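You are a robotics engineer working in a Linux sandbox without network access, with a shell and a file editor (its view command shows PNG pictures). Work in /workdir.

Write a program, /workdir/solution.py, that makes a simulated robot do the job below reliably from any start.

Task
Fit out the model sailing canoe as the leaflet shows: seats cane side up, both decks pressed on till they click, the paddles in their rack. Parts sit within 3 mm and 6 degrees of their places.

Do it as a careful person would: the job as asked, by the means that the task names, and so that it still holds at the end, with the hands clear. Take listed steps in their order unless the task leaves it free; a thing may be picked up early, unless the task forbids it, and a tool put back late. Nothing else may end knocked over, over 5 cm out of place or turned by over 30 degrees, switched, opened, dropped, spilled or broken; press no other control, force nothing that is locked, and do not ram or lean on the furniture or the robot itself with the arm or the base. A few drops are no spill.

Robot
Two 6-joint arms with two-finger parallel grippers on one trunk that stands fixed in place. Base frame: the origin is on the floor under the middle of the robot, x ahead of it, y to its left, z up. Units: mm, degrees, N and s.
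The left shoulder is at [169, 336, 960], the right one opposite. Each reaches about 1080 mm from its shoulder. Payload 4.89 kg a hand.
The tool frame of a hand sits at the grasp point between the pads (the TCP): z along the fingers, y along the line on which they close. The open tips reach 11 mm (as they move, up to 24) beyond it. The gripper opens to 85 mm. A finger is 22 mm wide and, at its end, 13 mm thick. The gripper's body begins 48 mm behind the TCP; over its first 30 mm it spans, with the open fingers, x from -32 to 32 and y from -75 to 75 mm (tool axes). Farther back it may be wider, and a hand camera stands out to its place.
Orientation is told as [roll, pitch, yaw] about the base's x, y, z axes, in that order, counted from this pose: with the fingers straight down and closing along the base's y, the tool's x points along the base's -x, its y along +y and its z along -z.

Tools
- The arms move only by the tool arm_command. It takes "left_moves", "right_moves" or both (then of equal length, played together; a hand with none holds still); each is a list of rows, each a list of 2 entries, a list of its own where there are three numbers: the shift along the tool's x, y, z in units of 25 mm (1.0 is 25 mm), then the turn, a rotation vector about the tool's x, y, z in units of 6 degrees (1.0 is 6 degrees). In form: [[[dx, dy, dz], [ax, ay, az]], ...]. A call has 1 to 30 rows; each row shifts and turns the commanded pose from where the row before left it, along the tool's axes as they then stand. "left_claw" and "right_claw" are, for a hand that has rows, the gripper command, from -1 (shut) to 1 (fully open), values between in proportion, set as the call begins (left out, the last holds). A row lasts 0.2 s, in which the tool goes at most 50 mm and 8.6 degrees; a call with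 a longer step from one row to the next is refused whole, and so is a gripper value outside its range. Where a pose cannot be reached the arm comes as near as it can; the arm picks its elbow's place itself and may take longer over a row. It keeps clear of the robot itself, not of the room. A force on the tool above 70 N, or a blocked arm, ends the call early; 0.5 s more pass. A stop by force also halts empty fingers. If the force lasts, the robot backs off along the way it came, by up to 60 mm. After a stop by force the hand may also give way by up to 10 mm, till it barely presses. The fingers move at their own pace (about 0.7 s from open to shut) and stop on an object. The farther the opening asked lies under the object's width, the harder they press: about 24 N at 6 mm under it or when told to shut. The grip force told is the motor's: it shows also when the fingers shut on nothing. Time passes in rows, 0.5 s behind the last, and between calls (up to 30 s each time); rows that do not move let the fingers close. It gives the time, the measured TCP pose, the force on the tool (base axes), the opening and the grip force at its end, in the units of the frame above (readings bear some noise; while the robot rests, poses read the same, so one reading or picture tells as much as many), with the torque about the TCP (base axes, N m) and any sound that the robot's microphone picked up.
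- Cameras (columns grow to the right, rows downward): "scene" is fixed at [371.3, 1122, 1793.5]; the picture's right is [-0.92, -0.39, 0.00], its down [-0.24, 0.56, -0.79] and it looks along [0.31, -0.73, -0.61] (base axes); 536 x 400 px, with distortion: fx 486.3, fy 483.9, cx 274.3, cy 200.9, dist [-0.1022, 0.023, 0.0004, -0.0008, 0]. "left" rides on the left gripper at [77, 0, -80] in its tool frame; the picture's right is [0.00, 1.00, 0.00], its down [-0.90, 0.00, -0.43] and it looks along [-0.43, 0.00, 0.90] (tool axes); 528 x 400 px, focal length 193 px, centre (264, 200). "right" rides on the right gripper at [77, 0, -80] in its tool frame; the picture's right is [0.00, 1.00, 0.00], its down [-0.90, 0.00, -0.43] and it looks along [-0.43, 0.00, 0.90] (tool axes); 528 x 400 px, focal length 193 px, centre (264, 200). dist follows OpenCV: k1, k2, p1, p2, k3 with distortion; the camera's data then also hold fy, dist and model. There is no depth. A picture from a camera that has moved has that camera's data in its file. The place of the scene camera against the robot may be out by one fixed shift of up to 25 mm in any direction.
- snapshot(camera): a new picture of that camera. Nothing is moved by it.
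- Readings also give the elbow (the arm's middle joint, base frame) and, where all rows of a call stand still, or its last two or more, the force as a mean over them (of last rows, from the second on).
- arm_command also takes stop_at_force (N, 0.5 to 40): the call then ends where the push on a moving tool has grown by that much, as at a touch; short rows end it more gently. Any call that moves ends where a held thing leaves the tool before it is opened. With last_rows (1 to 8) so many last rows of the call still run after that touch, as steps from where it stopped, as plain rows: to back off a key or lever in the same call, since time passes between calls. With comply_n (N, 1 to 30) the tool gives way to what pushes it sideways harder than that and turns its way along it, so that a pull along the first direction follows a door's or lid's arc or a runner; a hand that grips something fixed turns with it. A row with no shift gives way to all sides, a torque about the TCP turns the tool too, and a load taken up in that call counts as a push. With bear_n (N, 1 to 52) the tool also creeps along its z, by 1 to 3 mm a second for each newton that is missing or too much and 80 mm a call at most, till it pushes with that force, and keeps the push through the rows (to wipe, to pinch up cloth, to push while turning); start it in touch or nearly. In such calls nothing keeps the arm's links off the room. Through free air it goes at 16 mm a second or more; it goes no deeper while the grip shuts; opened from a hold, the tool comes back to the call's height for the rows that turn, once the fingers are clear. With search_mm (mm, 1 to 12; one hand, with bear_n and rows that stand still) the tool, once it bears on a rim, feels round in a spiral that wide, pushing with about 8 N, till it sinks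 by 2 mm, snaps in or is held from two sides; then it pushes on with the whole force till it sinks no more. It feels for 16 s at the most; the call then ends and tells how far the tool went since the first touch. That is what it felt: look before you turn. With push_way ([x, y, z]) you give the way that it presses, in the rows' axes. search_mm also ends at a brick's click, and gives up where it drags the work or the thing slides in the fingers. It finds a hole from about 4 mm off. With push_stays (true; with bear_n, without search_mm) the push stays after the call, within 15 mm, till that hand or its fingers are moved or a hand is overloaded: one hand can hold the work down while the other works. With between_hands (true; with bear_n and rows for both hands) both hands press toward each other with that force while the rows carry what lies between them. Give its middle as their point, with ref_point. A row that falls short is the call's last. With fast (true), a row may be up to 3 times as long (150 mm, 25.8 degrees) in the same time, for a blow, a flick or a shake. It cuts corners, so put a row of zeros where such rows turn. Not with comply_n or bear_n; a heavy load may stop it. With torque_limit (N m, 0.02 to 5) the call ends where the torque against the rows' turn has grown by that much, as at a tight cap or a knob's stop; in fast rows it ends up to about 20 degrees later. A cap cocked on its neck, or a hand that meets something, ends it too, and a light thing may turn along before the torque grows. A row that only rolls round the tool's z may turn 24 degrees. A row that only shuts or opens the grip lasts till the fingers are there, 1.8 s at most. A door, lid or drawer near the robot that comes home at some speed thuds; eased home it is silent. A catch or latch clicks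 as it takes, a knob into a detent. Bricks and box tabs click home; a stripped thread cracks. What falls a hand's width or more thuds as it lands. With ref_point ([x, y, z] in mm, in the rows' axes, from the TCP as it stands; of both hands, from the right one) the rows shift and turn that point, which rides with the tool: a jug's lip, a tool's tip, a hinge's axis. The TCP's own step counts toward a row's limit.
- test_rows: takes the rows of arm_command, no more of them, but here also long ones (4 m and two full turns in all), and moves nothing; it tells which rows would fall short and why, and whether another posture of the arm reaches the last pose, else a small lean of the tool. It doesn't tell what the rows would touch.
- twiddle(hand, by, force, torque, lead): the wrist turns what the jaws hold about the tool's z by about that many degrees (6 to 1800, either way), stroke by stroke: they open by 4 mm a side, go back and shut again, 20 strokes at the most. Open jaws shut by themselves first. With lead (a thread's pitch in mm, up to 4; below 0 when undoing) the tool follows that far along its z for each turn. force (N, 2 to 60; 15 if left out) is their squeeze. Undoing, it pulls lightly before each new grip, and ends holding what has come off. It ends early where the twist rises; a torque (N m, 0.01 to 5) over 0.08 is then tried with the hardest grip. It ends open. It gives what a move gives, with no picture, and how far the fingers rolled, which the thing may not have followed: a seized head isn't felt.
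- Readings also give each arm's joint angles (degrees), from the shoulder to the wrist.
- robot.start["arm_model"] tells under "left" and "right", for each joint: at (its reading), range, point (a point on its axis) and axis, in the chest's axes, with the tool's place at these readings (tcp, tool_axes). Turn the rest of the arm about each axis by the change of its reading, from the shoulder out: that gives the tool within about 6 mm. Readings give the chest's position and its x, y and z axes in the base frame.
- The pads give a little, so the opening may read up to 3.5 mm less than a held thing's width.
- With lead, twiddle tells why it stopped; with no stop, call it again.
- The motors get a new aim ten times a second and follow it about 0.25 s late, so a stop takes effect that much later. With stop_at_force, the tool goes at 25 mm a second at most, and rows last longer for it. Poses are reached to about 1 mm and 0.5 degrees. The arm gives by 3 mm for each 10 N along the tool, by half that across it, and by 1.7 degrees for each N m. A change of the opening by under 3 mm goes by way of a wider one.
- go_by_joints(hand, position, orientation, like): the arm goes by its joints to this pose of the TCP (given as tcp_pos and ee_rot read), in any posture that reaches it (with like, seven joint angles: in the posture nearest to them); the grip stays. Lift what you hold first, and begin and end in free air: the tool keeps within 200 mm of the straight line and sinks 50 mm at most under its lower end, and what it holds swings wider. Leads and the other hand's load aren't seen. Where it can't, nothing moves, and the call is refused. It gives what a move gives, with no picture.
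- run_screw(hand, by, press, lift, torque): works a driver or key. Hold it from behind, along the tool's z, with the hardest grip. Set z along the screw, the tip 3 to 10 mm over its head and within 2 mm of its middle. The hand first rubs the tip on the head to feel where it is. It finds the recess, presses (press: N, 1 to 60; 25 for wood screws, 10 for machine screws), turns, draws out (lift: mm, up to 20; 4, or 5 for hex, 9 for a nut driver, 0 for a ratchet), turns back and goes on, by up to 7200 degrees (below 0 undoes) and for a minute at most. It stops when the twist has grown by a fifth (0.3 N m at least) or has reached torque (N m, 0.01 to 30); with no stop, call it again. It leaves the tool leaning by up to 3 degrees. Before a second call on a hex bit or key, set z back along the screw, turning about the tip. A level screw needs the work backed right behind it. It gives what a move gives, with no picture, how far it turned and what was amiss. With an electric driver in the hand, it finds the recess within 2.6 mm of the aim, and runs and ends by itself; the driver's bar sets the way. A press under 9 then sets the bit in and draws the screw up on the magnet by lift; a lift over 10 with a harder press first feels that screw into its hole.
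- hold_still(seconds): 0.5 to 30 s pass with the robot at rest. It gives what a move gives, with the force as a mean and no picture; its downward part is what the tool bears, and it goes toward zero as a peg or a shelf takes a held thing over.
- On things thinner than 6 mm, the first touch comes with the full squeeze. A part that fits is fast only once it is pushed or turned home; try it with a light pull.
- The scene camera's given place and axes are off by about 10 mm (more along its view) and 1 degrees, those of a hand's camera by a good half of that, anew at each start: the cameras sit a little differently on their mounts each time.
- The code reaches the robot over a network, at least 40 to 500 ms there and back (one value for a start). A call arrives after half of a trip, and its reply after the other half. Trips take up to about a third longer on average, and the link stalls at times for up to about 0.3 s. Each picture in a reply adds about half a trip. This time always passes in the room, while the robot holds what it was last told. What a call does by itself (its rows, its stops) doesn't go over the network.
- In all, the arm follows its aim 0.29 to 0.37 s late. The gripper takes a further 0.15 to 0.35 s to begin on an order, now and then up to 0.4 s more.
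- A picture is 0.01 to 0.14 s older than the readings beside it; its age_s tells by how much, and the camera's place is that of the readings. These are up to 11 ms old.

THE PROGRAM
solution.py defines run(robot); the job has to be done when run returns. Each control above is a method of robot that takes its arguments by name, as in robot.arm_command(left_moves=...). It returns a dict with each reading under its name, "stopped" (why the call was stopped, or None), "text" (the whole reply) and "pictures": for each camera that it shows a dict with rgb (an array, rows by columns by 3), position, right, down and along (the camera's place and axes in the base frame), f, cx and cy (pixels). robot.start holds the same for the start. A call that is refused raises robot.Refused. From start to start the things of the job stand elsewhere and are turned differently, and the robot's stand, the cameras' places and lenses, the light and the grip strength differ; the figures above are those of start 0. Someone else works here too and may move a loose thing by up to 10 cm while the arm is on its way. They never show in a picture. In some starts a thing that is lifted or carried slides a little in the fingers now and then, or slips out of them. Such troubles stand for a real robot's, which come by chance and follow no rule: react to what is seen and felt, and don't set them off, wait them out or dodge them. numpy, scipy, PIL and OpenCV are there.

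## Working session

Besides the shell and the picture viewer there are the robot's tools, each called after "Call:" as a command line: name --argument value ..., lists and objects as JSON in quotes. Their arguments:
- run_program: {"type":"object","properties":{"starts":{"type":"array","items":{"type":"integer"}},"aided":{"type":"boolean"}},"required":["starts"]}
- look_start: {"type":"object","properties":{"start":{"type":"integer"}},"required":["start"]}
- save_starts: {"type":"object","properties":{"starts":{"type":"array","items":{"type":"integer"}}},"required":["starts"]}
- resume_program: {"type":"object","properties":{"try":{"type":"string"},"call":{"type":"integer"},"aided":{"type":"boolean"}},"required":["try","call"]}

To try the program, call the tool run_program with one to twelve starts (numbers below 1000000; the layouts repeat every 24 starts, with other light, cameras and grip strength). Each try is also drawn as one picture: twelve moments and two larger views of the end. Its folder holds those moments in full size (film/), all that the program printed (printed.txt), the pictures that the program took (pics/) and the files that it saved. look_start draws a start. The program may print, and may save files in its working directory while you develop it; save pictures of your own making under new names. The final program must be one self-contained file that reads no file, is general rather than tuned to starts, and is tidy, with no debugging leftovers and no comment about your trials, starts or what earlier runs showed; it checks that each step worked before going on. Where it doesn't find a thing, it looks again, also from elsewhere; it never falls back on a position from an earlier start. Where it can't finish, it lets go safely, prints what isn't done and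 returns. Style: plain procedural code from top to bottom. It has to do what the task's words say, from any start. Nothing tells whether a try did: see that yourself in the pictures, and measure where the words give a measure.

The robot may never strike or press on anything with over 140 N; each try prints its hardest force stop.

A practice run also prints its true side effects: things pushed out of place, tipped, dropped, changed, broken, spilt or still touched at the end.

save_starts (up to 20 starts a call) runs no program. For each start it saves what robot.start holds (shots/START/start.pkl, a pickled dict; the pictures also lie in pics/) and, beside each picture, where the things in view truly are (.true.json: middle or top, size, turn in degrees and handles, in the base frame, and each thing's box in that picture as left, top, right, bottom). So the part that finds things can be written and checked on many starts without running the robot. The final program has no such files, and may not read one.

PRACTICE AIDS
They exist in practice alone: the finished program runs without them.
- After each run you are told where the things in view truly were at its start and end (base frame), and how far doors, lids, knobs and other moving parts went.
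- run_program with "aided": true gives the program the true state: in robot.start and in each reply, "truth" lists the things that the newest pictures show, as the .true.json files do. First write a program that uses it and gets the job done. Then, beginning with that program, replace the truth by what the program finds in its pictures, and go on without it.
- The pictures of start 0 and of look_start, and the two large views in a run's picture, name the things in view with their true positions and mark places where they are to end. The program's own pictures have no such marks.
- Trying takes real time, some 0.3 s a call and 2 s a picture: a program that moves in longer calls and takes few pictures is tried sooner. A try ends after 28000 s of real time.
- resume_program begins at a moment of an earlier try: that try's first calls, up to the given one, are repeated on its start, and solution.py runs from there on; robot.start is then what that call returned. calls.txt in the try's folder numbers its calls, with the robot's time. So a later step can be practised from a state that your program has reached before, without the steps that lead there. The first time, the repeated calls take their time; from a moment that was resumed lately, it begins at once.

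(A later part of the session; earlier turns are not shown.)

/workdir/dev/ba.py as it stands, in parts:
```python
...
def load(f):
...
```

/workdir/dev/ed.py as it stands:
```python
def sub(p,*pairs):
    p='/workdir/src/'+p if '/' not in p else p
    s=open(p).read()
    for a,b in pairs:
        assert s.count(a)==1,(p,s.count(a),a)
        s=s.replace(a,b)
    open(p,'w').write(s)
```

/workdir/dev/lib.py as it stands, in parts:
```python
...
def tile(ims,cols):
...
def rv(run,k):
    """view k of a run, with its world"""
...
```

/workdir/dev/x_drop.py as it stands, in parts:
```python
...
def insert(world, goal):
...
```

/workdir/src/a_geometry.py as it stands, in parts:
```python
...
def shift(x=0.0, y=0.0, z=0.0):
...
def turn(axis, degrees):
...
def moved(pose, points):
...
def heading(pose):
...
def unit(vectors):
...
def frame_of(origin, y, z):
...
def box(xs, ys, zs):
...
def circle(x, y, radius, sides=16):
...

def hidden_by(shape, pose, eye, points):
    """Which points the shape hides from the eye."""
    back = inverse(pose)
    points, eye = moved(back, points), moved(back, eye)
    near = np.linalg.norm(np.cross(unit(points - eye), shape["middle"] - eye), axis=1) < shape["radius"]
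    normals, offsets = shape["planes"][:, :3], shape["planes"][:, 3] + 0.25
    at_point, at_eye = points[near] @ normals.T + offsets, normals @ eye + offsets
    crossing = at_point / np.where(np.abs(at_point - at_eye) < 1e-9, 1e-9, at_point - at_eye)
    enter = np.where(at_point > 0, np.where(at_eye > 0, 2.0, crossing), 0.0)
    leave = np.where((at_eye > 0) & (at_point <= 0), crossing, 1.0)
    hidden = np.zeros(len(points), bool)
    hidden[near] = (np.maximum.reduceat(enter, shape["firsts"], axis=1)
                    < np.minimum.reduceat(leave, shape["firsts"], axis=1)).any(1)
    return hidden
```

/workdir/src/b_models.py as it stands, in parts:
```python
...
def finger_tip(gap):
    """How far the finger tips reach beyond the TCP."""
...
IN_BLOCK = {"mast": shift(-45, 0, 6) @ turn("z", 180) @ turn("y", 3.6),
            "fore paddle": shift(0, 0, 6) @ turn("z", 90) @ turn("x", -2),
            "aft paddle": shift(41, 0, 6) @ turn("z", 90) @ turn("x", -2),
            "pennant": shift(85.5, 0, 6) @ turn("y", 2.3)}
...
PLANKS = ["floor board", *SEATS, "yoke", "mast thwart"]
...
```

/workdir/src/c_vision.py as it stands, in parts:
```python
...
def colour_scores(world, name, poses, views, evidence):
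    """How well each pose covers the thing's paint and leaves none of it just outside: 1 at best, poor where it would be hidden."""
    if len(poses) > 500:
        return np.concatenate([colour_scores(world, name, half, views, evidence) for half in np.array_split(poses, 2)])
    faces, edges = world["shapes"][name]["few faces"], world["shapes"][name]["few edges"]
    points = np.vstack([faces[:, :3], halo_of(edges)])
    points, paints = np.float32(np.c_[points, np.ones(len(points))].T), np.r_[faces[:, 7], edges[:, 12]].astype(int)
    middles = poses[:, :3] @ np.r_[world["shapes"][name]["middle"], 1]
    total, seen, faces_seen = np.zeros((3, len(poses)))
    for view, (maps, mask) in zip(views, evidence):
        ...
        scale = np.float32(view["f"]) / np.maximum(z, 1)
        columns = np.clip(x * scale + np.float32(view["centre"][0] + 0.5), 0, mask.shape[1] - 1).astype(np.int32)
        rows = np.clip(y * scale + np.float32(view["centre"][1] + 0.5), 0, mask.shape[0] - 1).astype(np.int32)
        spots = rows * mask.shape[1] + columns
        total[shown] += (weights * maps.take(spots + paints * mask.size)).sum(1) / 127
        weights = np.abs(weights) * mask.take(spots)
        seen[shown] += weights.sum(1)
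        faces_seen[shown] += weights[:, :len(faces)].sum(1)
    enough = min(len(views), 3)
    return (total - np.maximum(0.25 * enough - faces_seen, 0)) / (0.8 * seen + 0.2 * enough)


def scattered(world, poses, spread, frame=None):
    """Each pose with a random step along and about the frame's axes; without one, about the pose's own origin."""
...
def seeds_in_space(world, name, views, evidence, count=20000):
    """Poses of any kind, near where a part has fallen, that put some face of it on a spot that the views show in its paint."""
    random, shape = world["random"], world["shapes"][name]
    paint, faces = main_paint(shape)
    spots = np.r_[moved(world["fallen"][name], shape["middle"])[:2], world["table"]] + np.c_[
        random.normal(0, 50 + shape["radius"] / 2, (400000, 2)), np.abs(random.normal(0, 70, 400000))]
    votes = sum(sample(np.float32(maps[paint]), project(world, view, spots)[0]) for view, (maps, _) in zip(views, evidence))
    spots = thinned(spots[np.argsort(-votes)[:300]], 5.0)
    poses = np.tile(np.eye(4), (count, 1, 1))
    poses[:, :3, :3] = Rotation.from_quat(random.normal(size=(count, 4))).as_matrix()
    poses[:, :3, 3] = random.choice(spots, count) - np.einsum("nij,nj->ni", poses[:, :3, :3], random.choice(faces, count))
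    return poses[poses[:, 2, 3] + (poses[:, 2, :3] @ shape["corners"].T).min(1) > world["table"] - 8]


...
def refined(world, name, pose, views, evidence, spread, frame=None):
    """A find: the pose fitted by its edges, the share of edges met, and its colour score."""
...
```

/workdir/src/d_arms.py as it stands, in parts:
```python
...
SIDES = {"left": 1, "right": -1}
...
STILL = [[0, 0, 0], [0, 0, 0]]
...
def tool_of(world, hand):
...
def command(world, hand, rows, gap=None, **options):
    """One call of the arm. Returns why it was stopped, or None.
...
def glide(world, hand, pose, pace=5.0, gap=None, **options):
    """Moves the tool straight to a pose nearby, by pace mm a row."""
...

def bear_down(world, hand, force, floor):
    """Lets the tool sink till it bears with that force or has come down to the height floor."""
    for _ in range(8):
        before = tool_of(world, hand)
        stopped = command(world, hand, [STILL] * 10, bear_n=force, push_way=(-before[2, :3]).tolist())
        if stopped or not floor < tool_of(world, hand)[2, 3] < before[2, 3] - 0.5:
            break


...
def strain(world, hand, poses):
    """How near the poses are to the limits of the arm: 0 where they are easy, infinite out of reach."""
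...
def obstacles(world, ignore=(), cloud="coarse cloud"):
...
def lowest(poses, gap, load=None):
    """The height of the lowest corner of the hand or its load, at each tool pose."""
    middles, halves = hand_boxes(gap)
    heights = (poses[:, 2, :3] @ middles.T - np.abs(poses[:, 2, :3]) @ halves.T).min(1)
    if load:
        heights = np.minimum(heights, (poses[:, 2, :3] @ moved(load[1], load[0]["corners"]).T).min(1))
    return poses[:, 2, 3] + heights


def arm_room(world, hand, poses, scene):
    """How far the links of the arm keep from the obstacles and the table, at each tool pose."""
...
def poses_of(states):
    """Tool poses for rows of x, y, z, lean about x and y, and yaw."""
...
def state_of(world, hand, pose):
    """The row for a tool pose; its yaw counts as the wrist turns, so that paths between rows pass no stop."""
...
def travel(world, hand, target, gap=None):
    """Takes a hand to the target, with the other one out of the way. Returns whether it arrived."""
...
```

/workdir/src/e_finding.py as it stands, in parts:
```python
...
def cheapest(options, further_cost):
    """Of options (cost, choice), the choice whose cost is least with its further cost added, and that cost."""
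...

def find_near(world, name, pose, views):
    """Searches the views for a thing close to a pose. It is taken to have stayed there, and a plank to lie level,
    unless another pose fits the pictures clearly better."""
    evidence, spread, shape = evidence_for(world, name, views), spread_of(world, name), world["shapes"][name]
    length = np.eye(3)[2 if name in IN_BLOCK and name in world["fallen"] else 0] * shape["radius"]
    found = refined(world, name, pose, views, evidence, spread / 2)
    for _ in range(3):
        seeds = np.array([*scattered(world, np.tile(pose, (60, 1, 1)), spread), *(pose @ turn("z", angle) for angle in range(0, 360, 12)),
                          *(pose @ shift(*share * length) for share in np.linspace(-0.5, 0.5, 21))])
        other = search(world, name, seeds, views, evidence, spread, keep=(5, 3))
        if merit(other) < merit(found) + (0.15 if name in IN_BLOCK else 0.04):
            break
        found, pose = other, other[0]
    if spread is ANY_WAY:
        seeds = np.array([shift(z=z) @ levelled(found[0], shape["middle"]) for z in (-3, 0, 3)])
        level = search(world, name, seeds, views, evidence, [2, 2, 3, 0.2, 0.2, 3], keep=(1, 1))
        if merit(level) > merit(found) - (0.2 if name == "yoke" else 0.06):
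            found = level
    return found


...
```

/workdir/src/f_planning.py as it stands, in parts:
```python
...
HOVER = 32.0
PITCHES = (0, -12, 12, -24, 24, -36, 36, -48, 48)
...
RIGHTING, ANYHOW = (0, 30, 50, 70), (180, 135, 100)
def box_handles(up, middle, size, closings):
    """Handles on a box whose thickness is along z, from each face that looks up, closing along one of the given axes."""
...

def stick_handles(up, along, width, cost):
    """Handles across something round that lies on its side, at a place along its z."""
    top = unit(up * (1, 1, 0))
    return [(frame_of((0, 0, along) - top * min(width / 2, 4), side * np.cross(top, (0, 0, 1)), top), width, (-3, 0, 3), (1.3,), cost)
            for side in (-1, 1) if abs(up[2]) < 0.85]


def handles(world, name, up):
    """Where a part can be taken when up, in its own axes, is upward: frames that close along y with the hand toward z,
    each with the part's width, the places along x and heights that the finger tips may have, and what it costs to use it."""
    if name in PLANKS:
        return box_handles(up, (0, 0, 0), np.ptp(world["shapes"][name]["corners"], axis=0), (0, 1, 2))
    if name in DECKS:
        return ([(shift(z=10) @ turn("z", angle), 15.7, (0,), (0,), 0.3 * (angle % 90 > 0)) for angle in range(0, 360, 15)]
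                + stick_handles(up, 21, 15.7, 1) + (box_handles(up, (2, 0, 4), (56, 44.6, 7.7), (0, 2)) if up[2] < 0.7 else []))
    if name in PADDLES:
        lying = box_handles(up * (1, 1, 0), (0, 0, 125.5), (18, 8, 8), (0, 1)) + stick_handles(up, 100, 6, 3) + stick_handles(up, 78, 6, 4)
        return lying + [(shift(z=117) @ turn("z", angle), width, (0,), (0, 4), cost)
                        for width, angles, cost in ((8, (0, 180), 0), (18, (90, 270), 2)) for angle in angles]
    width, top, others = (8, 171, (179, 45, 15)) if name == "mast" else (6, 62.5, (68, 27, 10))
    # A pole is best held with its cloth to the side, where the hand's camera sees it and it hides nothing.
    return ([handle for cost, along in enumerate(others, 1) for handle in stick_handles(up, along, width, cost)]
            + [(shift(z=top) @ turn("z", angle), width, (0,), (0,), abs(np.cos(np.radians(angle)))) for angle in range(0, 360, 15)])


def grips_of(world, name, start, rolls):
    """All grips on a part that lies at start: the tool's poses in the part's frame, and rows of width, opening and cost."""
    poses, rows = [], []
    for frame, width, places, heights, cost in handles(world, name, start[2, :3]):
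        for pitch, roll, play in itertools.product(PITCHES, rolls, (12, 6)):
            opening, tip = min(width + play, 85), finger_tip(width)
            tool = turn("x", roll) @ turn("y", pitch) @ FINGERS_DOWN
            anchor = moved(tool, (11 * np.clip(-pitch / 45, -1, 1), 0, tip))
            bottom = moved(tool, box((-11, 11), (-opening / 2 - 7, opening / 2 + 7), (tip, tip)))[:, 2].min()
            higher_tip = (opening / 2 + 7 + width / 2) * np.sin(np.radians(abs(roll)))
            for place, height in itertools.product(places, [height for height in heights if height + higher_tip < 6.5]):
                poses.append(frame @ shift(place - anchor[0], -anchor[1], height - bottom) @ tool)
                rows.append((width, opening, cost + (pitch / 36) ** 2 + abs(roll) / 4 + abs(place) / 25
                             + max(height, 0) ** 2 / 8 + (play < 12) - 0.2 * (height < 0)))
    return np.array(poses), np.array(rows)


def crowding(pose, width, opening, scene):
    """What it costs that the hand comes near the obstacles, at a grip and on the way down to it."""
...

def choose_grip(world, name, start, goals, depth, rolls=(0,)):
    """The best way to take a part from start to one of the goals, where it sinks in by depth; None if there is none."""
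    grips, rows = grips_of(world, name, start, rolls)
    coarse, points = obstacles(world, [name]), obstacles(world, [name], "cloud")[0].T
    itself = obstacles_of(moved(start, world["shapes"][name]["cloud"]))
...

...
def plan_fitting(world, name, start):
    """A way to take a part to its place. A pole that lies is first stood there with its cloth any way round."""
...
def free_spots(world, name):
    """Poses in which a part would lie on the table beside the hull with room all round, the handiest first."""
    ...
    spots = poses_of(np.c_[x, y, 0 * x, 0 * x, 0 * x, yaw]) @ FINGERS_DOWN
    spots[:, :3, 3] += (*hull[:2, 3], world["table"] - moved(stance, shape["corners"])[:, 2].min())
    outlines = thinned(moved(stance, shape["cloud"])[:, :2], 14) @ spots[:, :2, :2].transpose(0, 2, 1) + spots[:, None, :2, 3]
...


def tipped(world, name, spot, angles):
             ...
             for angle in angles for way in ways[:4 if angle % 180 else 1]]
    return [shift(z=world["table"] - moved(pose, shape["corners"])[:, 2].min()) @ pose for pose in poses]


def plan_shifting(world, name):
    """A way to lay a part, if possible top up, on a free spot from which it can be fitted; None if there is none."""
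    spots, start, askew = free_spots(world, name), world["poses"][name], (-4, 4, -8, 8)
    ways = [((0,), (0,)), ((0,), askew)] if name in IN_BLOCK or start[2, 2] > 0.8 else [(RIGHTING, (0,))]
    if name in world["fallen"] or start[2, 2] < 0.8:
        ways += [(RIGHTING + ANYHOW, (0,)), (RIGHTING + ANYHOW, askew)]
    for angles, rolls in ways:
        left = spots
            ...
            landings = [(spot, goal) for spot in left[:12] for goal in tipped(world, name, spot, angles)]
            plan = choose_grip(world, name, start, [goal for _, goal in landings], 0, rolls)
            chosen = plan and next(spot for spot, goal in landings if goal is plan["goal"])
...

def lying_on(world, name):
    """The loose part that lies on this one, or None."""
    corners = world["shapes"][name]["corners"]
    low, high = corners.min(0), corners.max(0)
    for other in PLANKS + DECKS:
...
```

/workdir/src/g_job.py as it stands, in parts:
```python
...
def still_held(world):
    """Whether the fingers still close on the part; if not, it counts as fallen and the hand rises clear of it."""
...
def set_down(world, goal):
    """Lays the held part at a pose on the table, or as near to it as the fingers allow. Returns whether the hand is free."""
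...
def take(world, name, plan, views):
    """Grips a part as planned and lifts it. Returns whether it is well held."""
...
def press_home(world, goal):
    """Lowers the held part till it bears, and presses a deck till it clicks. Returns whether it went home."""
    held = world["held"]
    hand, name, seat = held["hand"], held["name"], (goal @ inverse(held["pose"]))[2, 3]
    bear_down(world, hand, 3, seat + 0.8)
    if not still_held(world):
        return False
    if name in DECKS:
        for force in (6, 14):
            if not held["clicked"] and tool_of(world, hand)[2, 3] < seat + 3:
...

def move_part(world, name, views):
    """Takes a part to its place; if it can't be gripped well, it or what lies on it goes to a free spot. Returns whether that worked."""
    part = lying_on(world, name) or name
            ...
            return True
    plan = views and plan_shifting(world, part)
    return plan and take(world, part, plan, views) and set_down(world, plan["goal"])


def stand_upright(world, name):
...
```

```bash
cd /workdir; ls runs | tail -30; for d in runs/022_*; do echo $d; grep -E "not home|=====|FAILED|DROPPED" $d/log.txt | awk '{ if ($0 ~ /not home/) n++; else if ($0 ~ /=====/) { printf "%s%s:%d ", $(NF-1), $NF, n; n=0 } else printf "[%s] ", $0 } END {print ""}'; done; grep SEARCH runs/024_*/log.txt | cut -c1-330
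```

```text
019_start34
019_start35
020_start28
020_start33
020_start36
020_start37
021_start48
021_start50
021_start51
021_start60
021_start62
021_start64
021_start65
021_start71
022_start30
022_start39
022_start40
022_start41
022_start42
022_start44
022_start45
022_start84
023_start11
023_start16
023_start2
023_start20
023_start21
023_start7
024_start21
024_start6
runs/022_start30
floorboard:0 shortseat:0 =====yoke:0 longseat:0 mastthwart:4 bowdeck:0 sterndeck:0 aftpaddle:0 forepaddle:0 =====mast:0 =====pennant:0 
runs/022_start39
floorboard:0 shortseat:0 =====yoke:0 longseat:0 mastthwart:0 bowdeck:0 sterndeck:0 aftpaddle:0 forepaddle:0 =====mast:0 =====pennant:0 
runs/022_start40
floorboard:0 shortseat:0 =====yoke:0 longseat:0 mastthwart:0 bowdeck:0 sterndeck:0 aftpaddle:0 forepaddle:0 =====mast:0 =====pennant:0 
runs/022_start41
floorboard:0 shortseat:0 =====yoke:0 longseat:0 mastthwart:0 bowdeck:0 sterndeck:0 aftpaddle:0 forepaddle:0 =====mast:0 =====pennant:0 
runs/022_start42
floorboard:0 shortseat:0 =====yoke:0 longseat:0 mastthwart:3 bowdeck:0 sterndeck:0 aftpaddle:0 forepaddle:0 =====mast:0 =====pennant:0 
runs/022_start44
floorboard:0 shortseat:0 =====yoke:0 longseat:0 mastthwart:0 bowdeck:0 sterndeck:0 aftpaddle:0 forepaddle:0 =====mast:0 =====pennant:1 
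runs/022_start45
floorboard:0 shortseat:0 =====yoke:0 longseat:0 mastthwart:0 bowdeck:0 sterndeck:0 aftpaddle:0 [[ 783 1093 p103] ** DROPPED fore paddle [ 850.2 -316.7  991. ]] forepaddle:0 =====mast:0 =====pennant:0 
runs/022_start84
floorboard:0 shortseat:1 =====yoke:0 [[ 392  602 p58] ** DROPPED long seat [ 699.8 -143.7  952.8]] [[ 999 1535 p143] ** FAILED long seat] 
runs/024_start21/log.txt:[ 191  232 p24] ** SEARCH (1.2, 0) 4 2 t 7.2 [ 0.6 -0.8 -0.2  0.1  0.9  0.3] [-0.6, 0.5, 0.7] ["right joints allow a turn about the tool's z of: [160.0, -190.0]", 'the right tool went since the first touch: [-0.9, -0.9, -4.8]', 'stopped in row 5 (right hand): it sank and bears again, or is held from two 
runs/024_start21/log.txt:[ 218  276 p26] ** SEARCH (-1.2, 0) 4 2 t 7.0 [ 0.4  0.1 -0.7 -0.3 -0.5  0.6] [-0.4, 0.0, 1.0] ["right joints allow a turn about the tool's z of: [160.0, -190.0]", 'the right tool went since the first touch: [1.3, -0.2, -4.7]', 'stopped in row 5 (right hand): it sank and bears again, or is held from two 
runs/024_start21/log.txt:[ 251  324 p28] ** SEARCH (0, 1.3) 8 2 t 17.1 [ 1.3  0.3 -0.7 -0.1  0.8 -0.3] [-9.8, 1.9, 7.2] ["right joints allow a turn about the tool's z of: [160.0, -190.0]", 'the right tool went since the first touch: [0.9, -1.7, -5.1]']
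runs/024_start21/log.txt:[ 282  359 p30] ** SEARCH (-1.2, -1.2) 4 3 t 5.3 [-2.4  0.3  2.5 -0.4  0.1  0.3] [0.8, -0.8, 1.1] ["right joints allow a turn about the tool's z of: [160.0, -190.0]", 'the right tool went since the first touch: [-0.9, 1.6, -1.5]', 'stopped in row 5 (right hand): it sank and bears again, or is held from t
runs/024_start21/log.txt:[ 315  397 p32] ** SEARCH (2.2, 0.7) 4 3 t 4.0 [ 1.1  0.6 -0.7 -0.7  0.1 -0.1] [-0.4, -0.3, -0.4] ["right joints allow a turn about the tool's z of: [160.0, -190.0]", 'the right tool went since the first touch: [-1.3, 0.1, -5.2]', 'stopped in row 5 (right hand): it sank and bears again, or is held from t
runs/024_start21/log.txt:[ 350  438 p34] ** SEARCH (-0.8, 0.5) 8 3 t 13.5 [ 2.2 -0.4 -2.4  0.3  0.7  0.9] [-1.0, 2.4, 0.0] ["right joints allow a turn about the tool's z of: [160.0, -190.0]", 'the right tool went since the first touch: [2.3, -1.1, -5.9]', 'stopped in row 5 (right hand): it sank and bears again, or is held from t
runs/024_start6/log.txt:[ 199  239 p24] ** SEARCH (1.2, 0) 4 2 t 6.6 [ 0.1  0.5 -0.6 -0.6  0.2  0.8] [0.5, -1.2, 0.7] ["left joints allow a turn about the tool's z of: [210.0, -140.0]", 'the left tool went since the first touch: [-1.4, 0.7, -4.8]', 'stopped in row 5 (left hand): it sank and bears again, or is held from two sides
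runs/024_start6/log.txt:[ 233  296 p26] ** SEARCH (-1.2, 0) 4 2 t 8.0 [-1.   0.4 -0.9  0.2 -1.7 -0.4] [0.5, -0.5, 1.3] ["left joints allow a turn about the tool's z of: [200.0, -140.0]", 'the left tool went since the first touch: [0.2, 0.3, -4.6]', 'stopped in row 5 (left hand): it sank and bears again, or is held from two sides
runs/024_start6/log.txt:[ 260  332 p28] ** SEARCH (0, 1.3) 8 2 t 6.3 [ 0.4 -0.3 -1.   0.1  0.4 -0.1] [0.1, 0.6, 1.0] ["left joints allow a turn about the tool's z of: [200.0, -140.0]", 'the left tool went since the first touch: [0.3, -1.6, -5.2]', 'stopped in row 5 (left hand): it sank and bears again, or is held from two sides;
runs/024_start6/log.txt:[ 295  375 p30] ** SEARCH (-1.2, -1.2) 4 3 t 17.2 [-2.2  1.6  4.7  0.3 -0.3  2.3] [7.9, -0.1, 4.6] ["left joints allow a turn about the tool's z of: [210.0, -140.0]", 'the left tool went since the first touch: [-1.3, 2.7, -0.2]']
runs/024_start6/log.txt:[ 325  414 p32] ** SEARCH (2.2, 0.7) 4 3 t 10.5 [ 1.1 -0.2  0.2  0.4  1.4  0.4] [-0.8, 0.0, 1.1] ["left joints allow a turn about the tool's z of: [200.0, -140.0]", 'the left tool went since the first touch: [-1.7, -0.2, -4.6]', 'stopped in row 5 (left hand): it sank and bears again, or is held from two s
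runs/024_start6/log.txt:[ 352  447 p34] ** SEARCH (-0.8, 0.5) 8 3 t 5.1 [-0.6  0.5  1.7 -0.6  0.5  0.5] [1.3, -0.5, 0.3] ["left joints allow a turn about the tool's z of: [200.0, -140.0]", 'the left tool went since the first touch: [0.1, 0.4, -3.0]', 'stopped in row 5 (left hand): it sank and bears again, or is held from two sid
runs/024_start6/log.txt:[ 549  640 p57] ** SEARCH (-1.2, 0) 4 2 t 9.5 [ 0.3 -0.6 -1.1 -0.1 -0.1  1. ] [0.7, 0.4, 0.3] ["right joints allow a turn about the tool's z of: [240.0, -100.0]", 'the right tool went since the first touch: [0.0, 0.6, -15.3]', 'stopped in row 5 (right hand): it sank and bears again, or is held from two si
runs/024_start6/log.txt:[ 570  670 p59] ** SEARCH (0, 1.3) 8 2 t 3.2 [-0.4  0.2 -1.6  0.  -0.7 -0. ] [-0.4, 0.9, 0.7] ["right joints allow a turn about the tool's z of: [240.0, -100.0]", 'the right tool went since the first touch: [0.6, 0.2, -15.0]', 'stopped in row 5 (right hand): it sank and bears again, or is held from two si
runs/024_start6/log.txt:[ 597  714 p61] ** SEARCH (-1.2, -1.2) 4 3 t 7.9 [-1.1  0.3 -1.7  0.2 -0.8 -0. ] [-0.8, 0.3, 1.0] ["right joints allow a turn about the tool's z of: [240.0, -100.0]", 'the right tool went since the first touch: [-2.9, 1.5, -15.2]', 'stopped in row 5 (right hand): it sank and bears again, or is held from t
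runs/024_start6/log.txt:[ 630  764 p63] ** SEARCH (2.2, 0.7) 4 3 t 7.3 [ 1.3  2.4 -1.8 -0.6  0.5  0. ] [1.1, 0.7, 0.3] ["right joints allow a turn about the tool's z of: [240.0, -100.0]", 'the right tool went since the first touch: [2.1, 0.5, -15.1]', 'stopped in row 5 (right hand): it sank and bears again, or is held from two s
runs/024_start6/log.txt:[ 677  835 p65] ** SEARCH (-0.8, 0.5) 8 3 t 17.2 [-2.4 -0.9 11.1 -0.1 -0.8  0.6] [2.1, -1.0, 6.3] ["right joints allow a turn about the tool's z of: [240.0, -100.0]", 'the right tool went since the first touch: [-2.4, -0.1, -2.2]']
```

```bash
cd /workdir; cat dev/lib.py; cat dev/g1.py; cat dev/p6.py; cat dev/x_drop.py; nproc; free -g
```

```text
import glob,pickle,sys,time,os
for _f in sorted(glob.glob('/workdir/src/[a-y]_*.py')): exec(compile(open(_f).read(),_f,'exec'))
np.set_printoptions(precision=2,suppress=True,linewidth=200)
def rpyT(p,r):
    T=np.eye(4);T[:3,:3]=Rotation.from_euler('xyz',r,degrees=True).as_matrix()@np.diag([-1.,1,-1]);T[:3,3]=p;return T
def loadv(f,world=None):
    d=pickle.load(open(f,'rb'));p=d['pic'];r=d['r'];h=d['h']
    told=np.eye(4);told[:3,:3]=Rotation.from_matrix(np.stack([p['right'],p['down'],p['along']],1)).as_matrix();told[:3,3]=p['position']
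    v=dict(hand=h,rgb=np.float32(p['rgb']),told=told,tool=rpyT(r[h+'_tcp_pos'],r[h+'_ee_rot']),gap=r[h+'_finger_gap'],f=p['f'],centre=np.array([p['cx']-.5,p['cy']-.5]),name=f,truth=d.get('truth'))
    v['paints']=paint_maps(v['rgb']);v['free']=clear_of_hand(v,world['mount'][h] if world else np.eye(4))
    return v
def draw(world,v,things,sc=2,crop=None,match=None):
    im=cv2.resize(np.uint8(v['rgb'])[...,::-1],None,fx=sc,fy=sc,interpolation=cv2.INTER_CUBIC)
    im=np.ascontiguousarray(im);allp=[]
    for n,T in things.items():
        e,o=visible_edges(world,v,n,T)
        px=project(world,v,moved(T,e[:,:3]))[0];allp.append(project(world,v,moved(T,world['shapes'][n]['corners']))[0])
        for (x,y),oo in zip((px+.5)*sc-.5,o): cv2.circle(im,(int(x*16),int(y*16)),10 if sc>2 else 4,(255,0,255) if oo else (255,255,0),-1,cv2.LINE_AA,4)
    if crop:
        c=(np.vstack(allp).min(0)+np.vstack(allp).max(0))/2 if isinstance(crop,int) else crop[1:]
        r=crop if isinstance(crop,int) else crop[0]
        im=cv2.getRectSubPix(im,(int(r*sc),int(r*sc)),(float(round(c[0]*sc)+.5),float(round(c[1]*sc)+.5)))
    return im
def tile(ims,cols):
    h=max(i.shape[0] for i in ims)+4;w=max(i.shape[1] for i in ims)+4
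    W=np.zeros((h*((len(ims)+cols-1)//cols),w*cols,3),np.uint8)
    for k,i in enumerate(ims): W[h*(k//cols):h*(k//cols)+i.shape[0],w*(k%cols):w*(k%cols)+i.shape[1]]=i
    return W
def label(im,t): cv2.putText(im,str(t),(3,14),0,0.5,(0,255,255),1);return im
def truth(s): return pickle.load(open('/workdir/data/%d/truth.pk'%s,'rb'))
def edge_report(recs,shape,groups=None):
    """recs: (edges, outline, offset, weight, lever in the model's frame). Prints how each edge should move."""
    e,o,off,w,lv=[np.concatenate([r[i] for r in recs]) for i in range(5)]
    ids=e[:,14].astype(int) if groups is None else groups(e)
    for k in np.unique(ids):
      for oo in (True,False):
        m=(ids==k)&(w>0.06)&(o==oo)
        if m.sum()<25: continue
        d=np.zeros(3)
        for sc in (1,.7,.5,.5):
            W=w[m]/(1+((off[m]-lv[m]@d)/sc)**2);A=lv[m].T*W
            d=np.linalg.solve(A@lv[m]+np.eye(3)*W.sum()*0.003,A@off[m])
        r=off[m]-lv[m]@d
        print(k,'out' if oo else 'cre','at',e[m,:3].mean(0).round(1),'n',m.sum(),'frac %.2f'%(m.sum()/((ids==k)&(o==oo)).sum()),'move',d,'bias %.2f mad %.2f w %.2f'%(np.median(off[m]),np.median(np.abs(r)),w[m].mean()))
TN={'short seat':'short seat','long seat':'long seat','yoke':'carrying yoke','mast thwart':'mast thwart','floor board':'floor board','bow deck':'bow deck','stern deck':'stern deck','rest':'parts rest','block':'parts block','leaflet':'canoe leaflet','hull':'canoe hull'}
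def true_poses(s):
    T=truth(s);P={}
    for n,k in TN.items():
        if k not in T: continue
        t=T[k];c=t['centre'];y=t['yaw']
        if n=='hull': P[n]=shift(c[0]-24,c[1],740)
        elif n in('rest','block'): P[n]=shift(c[0],c[1],740)@turn('z',y)
        elif n=='leaflet': P[n]=shift(c[0],c[1],740)@turn('z',y+90)
        elif 'deck' in n: P[n]=shift(c[0],c[1],c[2]-12)@turn('z',y+180*('stern' in n))@shift(-2)
        elif n=='floor board': P[n]=shift(*c)@turn('z',y)
        else: P[n]=shift(*c)@turn('z',y+90)
    if 'block' in P:
        for n,T_ in IN_BLOCK.items(): P[n]=P['block']@T_
    return P
_SH=None
def shapes():
    global _SH
    if _SH is None:
        key=hash_src=open('/workdir/src/a_geometry.py').read()+open('/workdir/src/b_models.py').read()
        try:
            k,_SH=pickle.load(open('/tmp/shapes.pkl','rb'));assert k==key
        except Exception:
            _SH=build_shapes();pickle.dump((key,_SH),open('/tmp/shapes.pkl','wb'))
    return _SH
def calworld(s):
    T,m=pickle.load(open('/workdir/dev/cal.pkl','rb'))[s]
    return dict(shapes=shapes(),poses={'hull':T},mount=m,random=np.random.default_rng(0),table=T[2,3],held=None,fitted=[],missed=[],fallen={},**{'put in':set()})
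def views(s,w,pat='s??'): return [loadv(f,w) for f in sorted(glob.glob('/workdir/data/%d/%s.pkl'%(s,pat)))]
def symdiff(n,A,B):
    c=[np.eye(4)]
    if n in PLANKS or n in('rest','block') or 'paddle' in n: c.append(turn('z',180))
    return min((apart(A@k,B) for k in c),key=lambda a:a[1])
def rv(run,k):
    """view k of a run, with its world"""
    d=pickle.load(open(glob.glob('/workdir/runs/%03d_*/v%03d.pkl'%(run,k))[0] if isinstance(run,int) else '%s/v%03d.pkl'%(run,k),'rb'));v=d['view'];w=d['world']
    w.update(shapes=shapes(),random=np.random.default_rng(0));w.setdefault('fallen',{});w.setdefault('missed',[])
    v['rgb']=np.float32(v['rgb']);v['paints']=paint_maps(v['rgb']);v['free']=clear_of_hand(v,w['mount'][v['hand']])
    return w,v
# g1.py run start name worldk k... : search for a fallen part in dumped views
from lib import *
d='/workdir/runs/%03d_start%s'%(int(sys.argv[1]),sys.argv[2]);n=sys.argv[3];w,_=rv(d,int(sys.argv[4]))
V=[rv(d,int(k))[1] for k in sys.argv[5:]];w['poses'].pop(n,None);w['held']=None;w['fallen'].setdefault(n,shift(*map(float,os.environ.get('AT','0 0 0').split())))
for s in range(int(os.environ.get('K',3))):
    w['random']=np.random.default_rng(s);t=time.time();f=find(w,n,V)
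    print(moved(f[0],w['shapes'][n]['middle']),f[0][2,:3],'met %.2f col %.2f  %.0fs'%(*f[1:],time.time()-t))
E_=evidence_for(w,n,V);p=np.bincount(w['shapes'][n]['few faces'][:,7].astype(int)).argmax()
ims=[draw(w,v,{n:f[0]},1,None) for v in V[:3]]+[cv2.cvtColor(np.uint8(e[0][p].astype(int)+128),cv2.COLOR_GRAY2BGR) for e in E_[:3]]
cv2.imwrite('/tmp/a.png',tile(ims,3))
# planner on flat parts that lie any way up on the table
from lib import *
from multiprocessing import Pool
shapes();PP=pickle.load(open('poses.pkl','rb'))
def rests(sh):
    h=ConvexHull(sh['corners']);c=sh['corners'];com=np.array([-3,0,7.]) if len(c)>8 else np.zeros(3);out=[]
    for eq in np.unique(h.equations.round(4),axis=0):
        P=c[np.abs(c@eq[:3]+eq[3])<0.3];R=Rotation.align_vectors([[0,0,-1]],[eq[:3]])[0].as_matrix()
        Q=(P-com)@R.T
        try: ok=ConvexHull(Q[:,:2]).equations[:,2].max()<-1
        except Exception: ok=False
        if ok and R[2,2]<.9 and abs(R[2,0])<.95: T=np.eye(4);T[:3,:3]=R;T[2,3]=-(c@R.T)[:,2].min();out.append(T)
    return out
def one(k):
    R=np.random.default_rng(k);s=k%24;n=['short seat','long seat','bow deck','stern deck','mast thwart'][k%5]
    w=calworld(s);w['poses']=dict(PP[s]);w.update(chest=np.array([0,0,960.]))
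    for m in PLACES:
        if m==n:break
        w['poses'][m]=goals_of(w,m)[0];w['fitted'].append(m)
    sh=w['shapes'][n];a=w['poses'].pop(n)[:3,3];b=goals_of(w,n)[0][:3,3];tree=cKDTree(obstacles(w)[0][:2].T);st=rests(sh)
    while True:
        c=a+(b-a)*R.uniform(0,1)+R.normal(size=3)*40
        T=shift(c[0],c[1],w['table'])@turn('z',R.uniform(0,360))@st[R.integers(len(st))]
        P=moved(T,sh['cloud'])
        if tree.query(P[:,:2])[0].min()>3 and P[:,0].min()>605:break
    if n=='mast thwart' and T[2,2]<-.5: T=T@turn('x',180)
    w['poses'][n]=T;w['fallen']={n:T};t=time.time()
    p=plan_fitting(w,n,T);o='direct'
    if not p: p=plan_shifting(w,n);o='shift'
    return '%d %s up %s %.0fs '%(k,n,T[2,:3],time.time()-t)+(o+' %s cost %.1f w %.0f %s -> %s tip %.0f'%(p['hand'],p['cost'],p['width'],state_of(w,p['hand'],T@p['grip']).round(),state_of(w,p['hand'],p['goal']@p['grip']).round(),np.degrees(np.arccos(min(1,p['goal'][2,2])))) if p else 'NONE %s'%T[:3,3])
with Pool(2) as p:
    for r in p.imap(one,range(int(sys.argv[1]),int(sys.argv[2]))): print(r,flush=True)


# ================= practice only: lets parts fall on the way, to exercise the recovery
_H = {"armed": None, "done": set(), "truth": {}, "P": 0.6}
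class _Proxy:
    def __init__(s, r): s._r = r
    def __getattr__(s, k): return getattr(s._r, k)
    def snapshot(s, **k):
        r = s._r.snapshot(**k)
        ts = r.get("truth") or []
        for n in {t["name"] for t in ts}: _H["truth"][n] = [(t["centre"], t["yaw"], t["tilt"]) for t in ts if t["name"] == n]
        return r
_D["truth"] = lambda n: _H["truth"].get({"yoke": "carrying yoke"}.get(n, "paddle" if "paddle" in n else n))
_run0, _insert0, _follow0 = run, insert, follow
def run(robot):
    _H["R"] = np.random.default_rng(int(robot.start["pictures"]["scene"]["rgb"].sum()) % 100000)
    _run0(_Proxy(robot))
    _log("END", _H["truth"])
def insert(world, goal):
    n = world["held"]["name"]
    if n not in _H["done"] and _H["R"].random() < _H["P"]: _H["armed"] = n
    _H["done"].add(n)
    return _insert0(world, goal)
def follow(world, hand, poses, gap=None, **options):
    h = world["held"]
    if not (h and h["hand"] == hand and _H["armed"] == h["name"] and len(poses) > 6): return _follow0(world, hand, poses, gap, **options)
    _H["armed"], R = None, _H["R"]
    k = int(np.clip(R.uniform(0.25, 1.05) * len(poses), 1, len(poses)))
    if not _follow0(world, hand, poses[:k]): return False
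    tool = world["commanded"][hand]; t = tool @ shift(z=20) @ turn("y", R.normal() * 14) @ shift(z=-20)
    if np.isfinite(strain(world, hand, t[None])[0]) and hand_room(t, h["width"], obstacles(world, [h["name"]]), load_of(world, hand)) > 6: glide(world, hand, t)
    _log("** HARNESS drops", h["name"], "at", moved(tool_of(world, hand) @ h["pose"], world["shapes"][h["name"]]["middle"]), "hull", world["poses"]["hull"][:2, 3])
    command(world, hand, [STILL] * 5, min(h["width"] + 5, 85))
    glide(world, hand, shift(z=25) @ world["commanded"][hand])
    command(world, hand, [STILL] * 5, 0)
    return False
def _loc(w, r, b, n):
    if n in w["fallen"]: _log("** located", n, bool(r), n in w["poses"] and (moved(w["poses"][n], w["shapes"][n]["middle"]), w["poses"][n][2, :3].round(2).tolist()), "truth", _D["truth"](n))
_wrap("locate", _loc)
2
               total        used        free      shared  buff/cache   available
Mem:               3           0           3           0           0           3
Swap:              0           0           0
```

```bash
cd /workdir/dev; export OMP_NUM_THREADS=1 OPENBLAS_NUM_THREADS=1; cat v2.py; K=2 python3 g1.py 23 21 mast 255 250 251 252 253 254 255
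```

```text
# v2.py run start k... : plain crops round the held part
from lib import *
d='/workdir/runs/%03d_start%s'%(int(sys.argv[1]),sys.argv[2]);ims=[];R=int(os.environ.get('R',110));S=int(os.environ.get('S',3));n=os.environ.get('N')
for k in map(int,sys.argv[3:]):
    w,v=rv(d,k);n=n or w['held']['name'];T=w['poses'][n]
    c=project(w,v,moved(T,w['shapes'][n]['middle']))[0]
    im=draw(w,v,{n:T} if os.environ.get('E') else {},S,None)
    ims.append(label(cv2.getRectSubPix(im,(R*S,R*S),(float(round(c[0]*S)+.5),float(round(c[1]*S)+.5))),k))
cv2.imwrite('/tmp/a.png',tile(ims,int(os.environ.get('C',3))))
[ 787.19 -131.06  844.42] [ 0.83  0.24 -0.51] met 0.57 col 0.69  12s
[ 732.24 -122.9   760.98] [-0.83 -0.22 -0.51] met 0.76 col 0.63  13s
```

View /tmp/a.png

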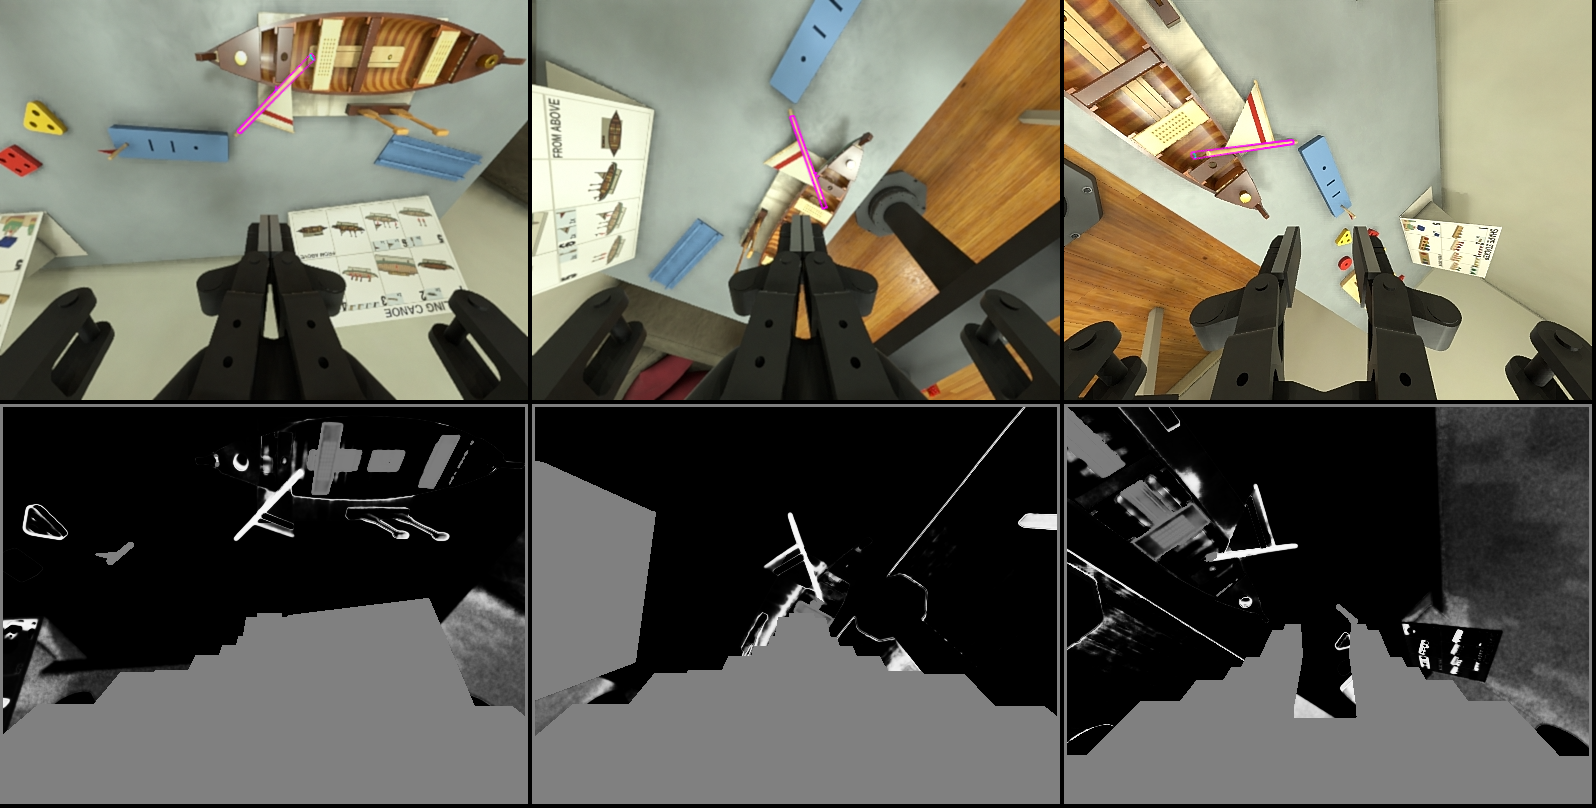

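```bash
cd /workdir; cp -r src old/src_024; python3 - <<'E'
import sys; sys.path.insert(0,'dev')
from ed import sub
sub('a_geometry.py',
('''def hidden_by(shape''','''def bottom_of(shape, poses):
    """The height of the shape's lowest corner at each pose."""
    return poses[..., 2, 3] + (poses[..., 2, :3] @ shape["corners"].T).min(-1)


def hidden_by(shape'''))
sub('c_vision.py',
('''    """How well each pose covers the thing's paint and leaves none of it just outside: 1 at best, poor where it would be hidden."""''',
 '''    """How well each pose covers the thing's paint and leaves none of it just outside: 1 at best, poor if hidden or in the table."""'''),
('''    enough = min(len(views), 3)
    return (total - np.maximum(0.25 * enough - faces_seen, 0)) / (0.8 * seen + 0.2 * enough)''',
'''    enough, sunk = min(len(views), 3), np.maximum(world["table"] - 6 - bottom_of(world["shapes"][name], poses), 0)
    return (total - np.maximum(0.25 * enough - faces_seen, 0)) / (0.8 * seen + 0.2 * enough) - sunk / 50'''),
('''    return poses[poses[:, 2, 3] + (poses[:, 2, :3] @ shape["corners"].T).min(1) > world["table"] - 8]''',
 '''    return poses[bottom_of(shape, poses) > world["table"] - 8]'''))
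sub('f_planning.py',
('''world["table"] - moved(stance, shape["corners"])[:, 2].min())''','''world["table"] - bottom_of(shape, stance))'''),
('''shift(z=world["table"] - moved(pose, shape["corners"])[:, 2].min()) @ pose''','''shift(z=world["table"] - bottom_of(shape, pose)) @ pose'''))
sub('d_arms.py',
('''    if load:
        heights = np.minimum(heights, (poses[:, 2, :3] @ moved(load[1], load[0]["corners"]).T).min(1))
    return poses[:, 2, 3] + heights''',
'''    return np.minimum(poses[:, 2, 3] + heights, bottom_of(load[0], poses @ load[1]) if load else np.inf)'''))
sub('e_finding.py',
('''def find_near(world, name, pose, views):''','''def look_alikes(world, name):
    """Moves, in a thing's own axes, after which it would look much the same: so a search may have stopped short of them."""
    radius, turns = world["shapes"][name]["radius"], [turn("z", angle) for angle in range(0, 360, 12)]
    if name in IN_BLOCK and name in world["fallen"]:
        ends = np.eye(4), shift(z=2 * world["shapes"][name]["middle"][2]) @ turn("x", 180)
        return np.array([end @ shift(z=share * radius) @ one for end in ends for share in np.linspace(-0.5, 0.5, 21) for one in turns])
    return np.array(turns + [shift(share * radius) for share in np.linspace(-0.5, 0.5, 21)])


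def find_near(world, name, pose, views):'''),
('''    length = np.eye(3)[2 if name in IN_BLOCK and name in world["fallen"] else 0] * shape["radius"]
''',''),
('''        seeds = np.array([*scattered(world, np.tile(pose, (60, 1, 1)), spread), *(pose @ turn("z", angle) for angle in range(0, 360, 12)),
                          *(pose @ shift(*share * length) for share in np.linspace(-0.5, 0.5, 21))])
''','''        seeds = np.vstack([scattered(world, np.tile(pose, (60, 1, 1)), spread), pose @ look_alikes(world, name)])
'''),
('''        found, pose = other, other[0]
''','''        found, pose = other, other[0]
    if name in PLANKS and name in world["fallen"]:
        found = max(found, *(refined(world, name, found[0] @ turn("x", roll), views, evidence, spread) for roll in (-40, -20, 20, 40, 90)), key=merit)
'''))
E
cd dev; export OMP_NUM_THREADS=1 OPENBLAS_NUM_THREADS=1; K=4 python3 g1.py 23 21 mast 255 250 251 252 253 254 255 & K=4 python3 g1.py 23 16 "mast thwart" 76 74 75 76 66 67 68 69 70 71 72 73 > /tmp/o2; wait; cat /tmp/o2
```

```text
[791.95 -94.52 775.96] [-0.34 -0.79  0.51] met 0.77 col 0.84  14s
[791.95 -94.52 775.96] [-0.34 -0.79  0.51] met 0.77 col 0.84  12s
[791.96 -94.52 775.96] [-0.34 -0.79  0.51] met 0.77 col 0.84  12s
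[791.96 -94.53 775.94] [-0.34 -0.79  0.51] met 0.77 col 0.84  10s
[ 710.51 -138.65  805.87] [-0.74 -0.   -0.67] met 0.71 col 0.39  18s
[ 710.51 -138.65  805.89] [-0.74 -0.   -0.67] met 0.70 col 0.39  17s
[ 710.52 -138.65  805.92] [-0.74 -0.   -0.67] met 0.70 col 0.39  16s
[ 710.53 -138.67  805.94] [-0.74 -0.   -0.67] met 0.70 col 0.39  25s
```

```bash
cd /workdir; python3 - <<'E'
import sys; sys.path.insert(0,'dev')
from ed import sub
sub('d_arms.py',
('''def bear_down(world, hand, force, floor):''','''def downward(world, hand):
    """The way down, in the tool's axes."""
    return (-tool_of(world, hand)[2, :3]).tolist()


def bear_down(world, hand, force, floor):'''),
('''        before = tool_of(world, hand)
        stopped = command(world, hand, [STILL] * 10, bear_n=force, push_way=(-before[2, :3]).tolist())
        if stopped or not floor < tool_of(world, hand)[2, 3] < before[2, 3] - 0.5:''',
'''        before = tool_of(world, hand)[2, 3]
        stopped = command(world, hand, [STILL] * 10, bear_n=force, push_way=downward(world, hand))
        if stopped or not floor < tool_of(world, hand)[2, 3] < before - 0.5:'''))
sub('g_job.py',
('''    bear_down(world, hand, 3, seat + 0.8)
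    if not still_held(world):''','''    bear_down(world, hand, 3, seat + 0.8)
    if name in PLANKS and still_held(world) and tool_of(world, hand)[2, 3] > seat + 2.5:
        command(world, hand, [STILL] * 5, bear_n=4, search_mm=2, push_way=downward(world, hand))
        bear_down(world, hand, 3, seat + 0.8)
    if not still_held(world):'''),
('''    """Lowers the held part till it bears, and presses a deck till it clicks. Returns whether it went home."""''',
 '''    """Lowers the held part till it bears; feels a plank into its place, presses a deck till it clicks. Returns whether it went home."""'''),
('''def move_part(world, name, views):
    """Takes a part to its place; if it can't be gripped well, it or what lies on it goes to a free spot. Returns whether that worked."""''',
'''def drag(world, name):
    """Draws a part that can't be gripped toward more room, with the shut finger tips pressed on it. Returns whether that was done."""
    plan = plan_dragging(world, name)
    if not (plan and travel(world, plan["hand"], shift(z=HOVER) @ plan["touch"], 0)):
        return False
    hand = plan["hand"]
    glide(world, hand, shift(z=4) @ plan["touch"], 3, stop_at_force=2)
    bear_down(world, hand, 3, plan["touch"][2, 3] - 6)
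    glide(world, hand, shift(*plan["way"]) @ world["commanded"][hand], 2, bear_n=4, push_way=downward(world, hand))
    world["poses"][name] = world["fallen"][name] = shift(*plan["way"]) @ world["poses"][name]
    return glide(world, hand, shift(z=HOVER) @ world["commanded"][hand], 4)


def move_part(world, name, views):
    """Takes a part to its place; if it can't be gripped well, it or what lies on it goes to a freer spot. Returns whether that worked."""'''),
('''    plan = views and plan_shifting(world, part)
    return plan and take(world, part, plan, views) and set_down(world, plan["goal"])''',
'''    plan = views and plan_shifting(world, part)
    if plan:
        return take(world, part, plan, views) and set_down(world, plan["goal"])
    return views and drag(world, part)'''))
sub('f_planning.py',
('''def stick_handles(up''','''def edge_handles(up, corners):
    """Handles across the long edges of a plank that lies rolled on one of them."""
    top = unit(up * (0, 1, 1))
    across, reach = np.cross(top, (1, 0, 0)), corners[:, 0].max() - 9
    return [(frame_of(top * (corners @ top).min(), side * across, top), np.ptp(corners @ across).round(1), np.linspace(-reach, reach, 9), (1.3, 4.0), 3)
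            for side in (-1, 1) if np.abs(top).max() < 0.99 and abs(up[0]) < 0.85]


def stick_handles(up'''),
('''def handles(world, name, up):''','''def handles(world, name, up, askew):'''),
('''        return box_handles(up, (0, 0, 0), np.ptp(world["shapes"][name]["corners"], axis=0), (0, 1, 2))''',
 '''        corners = world["shapes"][name]["corners"]
        return box_handles(up, (0, 0, 0), np.ptp(corners, axis=0), (0, 1, 2)) + edge_handles(up, corners) * askew'''),
('''def grips_of(world, name, start, rolls):
    """All grips on a part that lies at start: the tool's poses in the part's frame, and rows of width, opening and cost."""
    poses, rows = [], []
    for frame, width, places, heights, cost in handles(world, name, start[2, :3]):
        for pitch, roll, play in itertools.product(PITCHES, rolls, (12, 6)):''',
'''def grips_of(world, name, start, askew):
    """All grips on a part that lies at start, with the pads flat on it or askew: the tool's poses in the part's frame,
    and rows of width, opening and cost."""
    poses, rows = [], []
    for frame, width, places, heights, cost in handles(world, name, start[2, :3], askew):
        for pitch, roll, play in itertools.product(PITCHES, (0, -4, 4, -8, 8) if askew else (0,), (12, 6)):'''),
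('''def choose_grip(world, name, start, goals, depth, rolls=(0,)):''','''def choose_grip(world, name, start, goals, depth, askew=False):'''),
('''grips_of(world, name, start, rolls)
    coarse''','''grips_of(world, name, start, askew)
    coarse'''),
('''    spots, start, askew = free_spots(world, name), world["poses"][name], (-4, 4, -8, 8)
    ways = [((0,), (0,)), ((0,), askew)] if name in IN_BLOCK or start[2, 2] > 0.8 else [(RIGHTING, (0,))]''',
'''    spots, start = free_spots(world, name), world["poses"][name]
    ways = [((0,), False), ((0,), True)] if name in IN_BLOCK or start[2, 2] > 0.8 else [(RIGHTING, False)]'''),
('''[(RIGHTING + ANYHOW, (0,)), (RIGHTING + ANYHOW, askew)]
    for angles, rolls in ways:''','''[(RIGHTING + ANYHOW, False), (RIGHTING + ANYHOW, True)]
    for angles, askew in ways:'''),
('''landings], 0, rolls)''','''landings], 0, askew)'''),
('''def lying_on(world, name):''','''def plan_dragging(world, name):
    """Where the shut fingers can touch the top of a lying part, and the way to draw it that gains the most room; None if there is none."""
    shape, pose, scene = world["shapes"][name], world["poses"][name], obstacles(world, [name], "cloud")
    cloud, middle = moved(pose, shape["cloud"]), moved(pose, shape["middle"])
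    beside = cKDTree(scene[0].T[scene[0][2] > cloud[:, 2].min() + 2])
    ways = np.c_[circle(0, 0, 25), np.zeros(16)]
    rooms = np.array([[beside.query(cloud + way * share)[0].min() for share in (0, 0.2, 0.6, 1)] for way in ways])
    gains = rooms[:, 3] - rooms[:, 0] - 10 * (rooms[:, 0] - rooms.min(1))
    way, near = ways[gains.argmax()], cloud[np.linalg.norm(cloud[:, :2] - middle[:2], axis=1) < 8]
    if gains.max() < 2 or not len(near):
        return None
    touches = poses_of(np.c_[np.zeros((108, 3)), list(itertools.product((-20, 0, 20), (0, -20, -40), range(0, 360, 30)))])
    tips = touches[:, :3, :3] @ box((-11, 11), (-7, 7), [finger_tip(0)]).T
    touches[:, :3, 3] = np.r_[middle[:2], near[:, 2].max()] - np.array([tip[:, tip[2] < tip[2].min() + 1].mean(1) for tip in tips])

    def hindrance(choice):
        hand, touch = choice
        stroke = np.array([shift(*way * share) @ touch for share in (0, 0.5, 1)])
        return sum(crowding(one, 0, 0, scene) for one in stroke) if arm_room(world, hand, stroke, scene).min() > 8 else np.inf

    choice = cheapest([(cost, (hand, touch)) for hand in SIDES for touch, cost in
                       zip(touches, strain(world, hand, touches) + strain(world, hand, shift(*way[:2], HOVER) @ touches))], hindrance)[0]
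    return choice and {"hand": choice[0], "touch": choice[1], "way": way}


def lying_on(world, name):'''))
E
cat > dev/p7.py <<'E'
# p7.py run start k name : planners on a dumped world
from lib import *
d='/workdir/runs/%03d_start%s'%(int(sys.argv[1]),sys.argv[2]);w,v=rv(d,int(sys.argv[3]));n=sys.argv[4];w['held']=None
T=w['poses'][n];print(T[:3,3],T[2,:3],heading(T),w['poses']['hull'][:3,3])
for f in (lambda:plan_fitting(w,n,T),lambda:plan_shifting(w,n)):
    t=time.time();p=f();print('%.0fs'%(time.time()-t),p and '%s cost %.1f w %.1f %s -> %s tip %.0f'%(p['hand'],p['cost'],p['width'],state_of(w,p['hand'],T@p['grip']).round(),state_of(w,p['hand'],p['goal']@p['grip']).round(),np.degrees(np.arccos(min(1,p['goal'][2,2])))))
t=time.time();p=plan_dragging(w,n);print('%.0fs'%(time.time()-t),p and (p['hand'],state_of(w,p['hand'],p['touch']),p['way']))
E
cd dev; export OMP_NUM_THREADS=1 OPENBLAS_NUM_THREADS=1; python3 p7.py 23 7 36 "floor board" & python3 p7.py 23 11 36 "floor board" > /tmp/o2; wait; cat /tmp/o2
```

```text
[813.54 -53.67 744.87] [-0.  0.  1.] -92.7145021061309 [697.95 -39.75 740.8 ]
3s None
124s None
1s ('right', array([813.54, -53.67, 773.59,   0.  ,  -0.  ,   0.  ]), array([24.52, -4.88,  0.  ]))
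[707.27  14.29 790.4 ] [-0.   -0.59  0.8 ] -89.93097939742464 [698.11   9.89 740.5 ]
4s None
33s left cost 16.2 w 26.0 [704.  12. 809.  12.  -8.  91.] -> [916.  24. 758. -44. -13.   5.] tip 0
0s None
```

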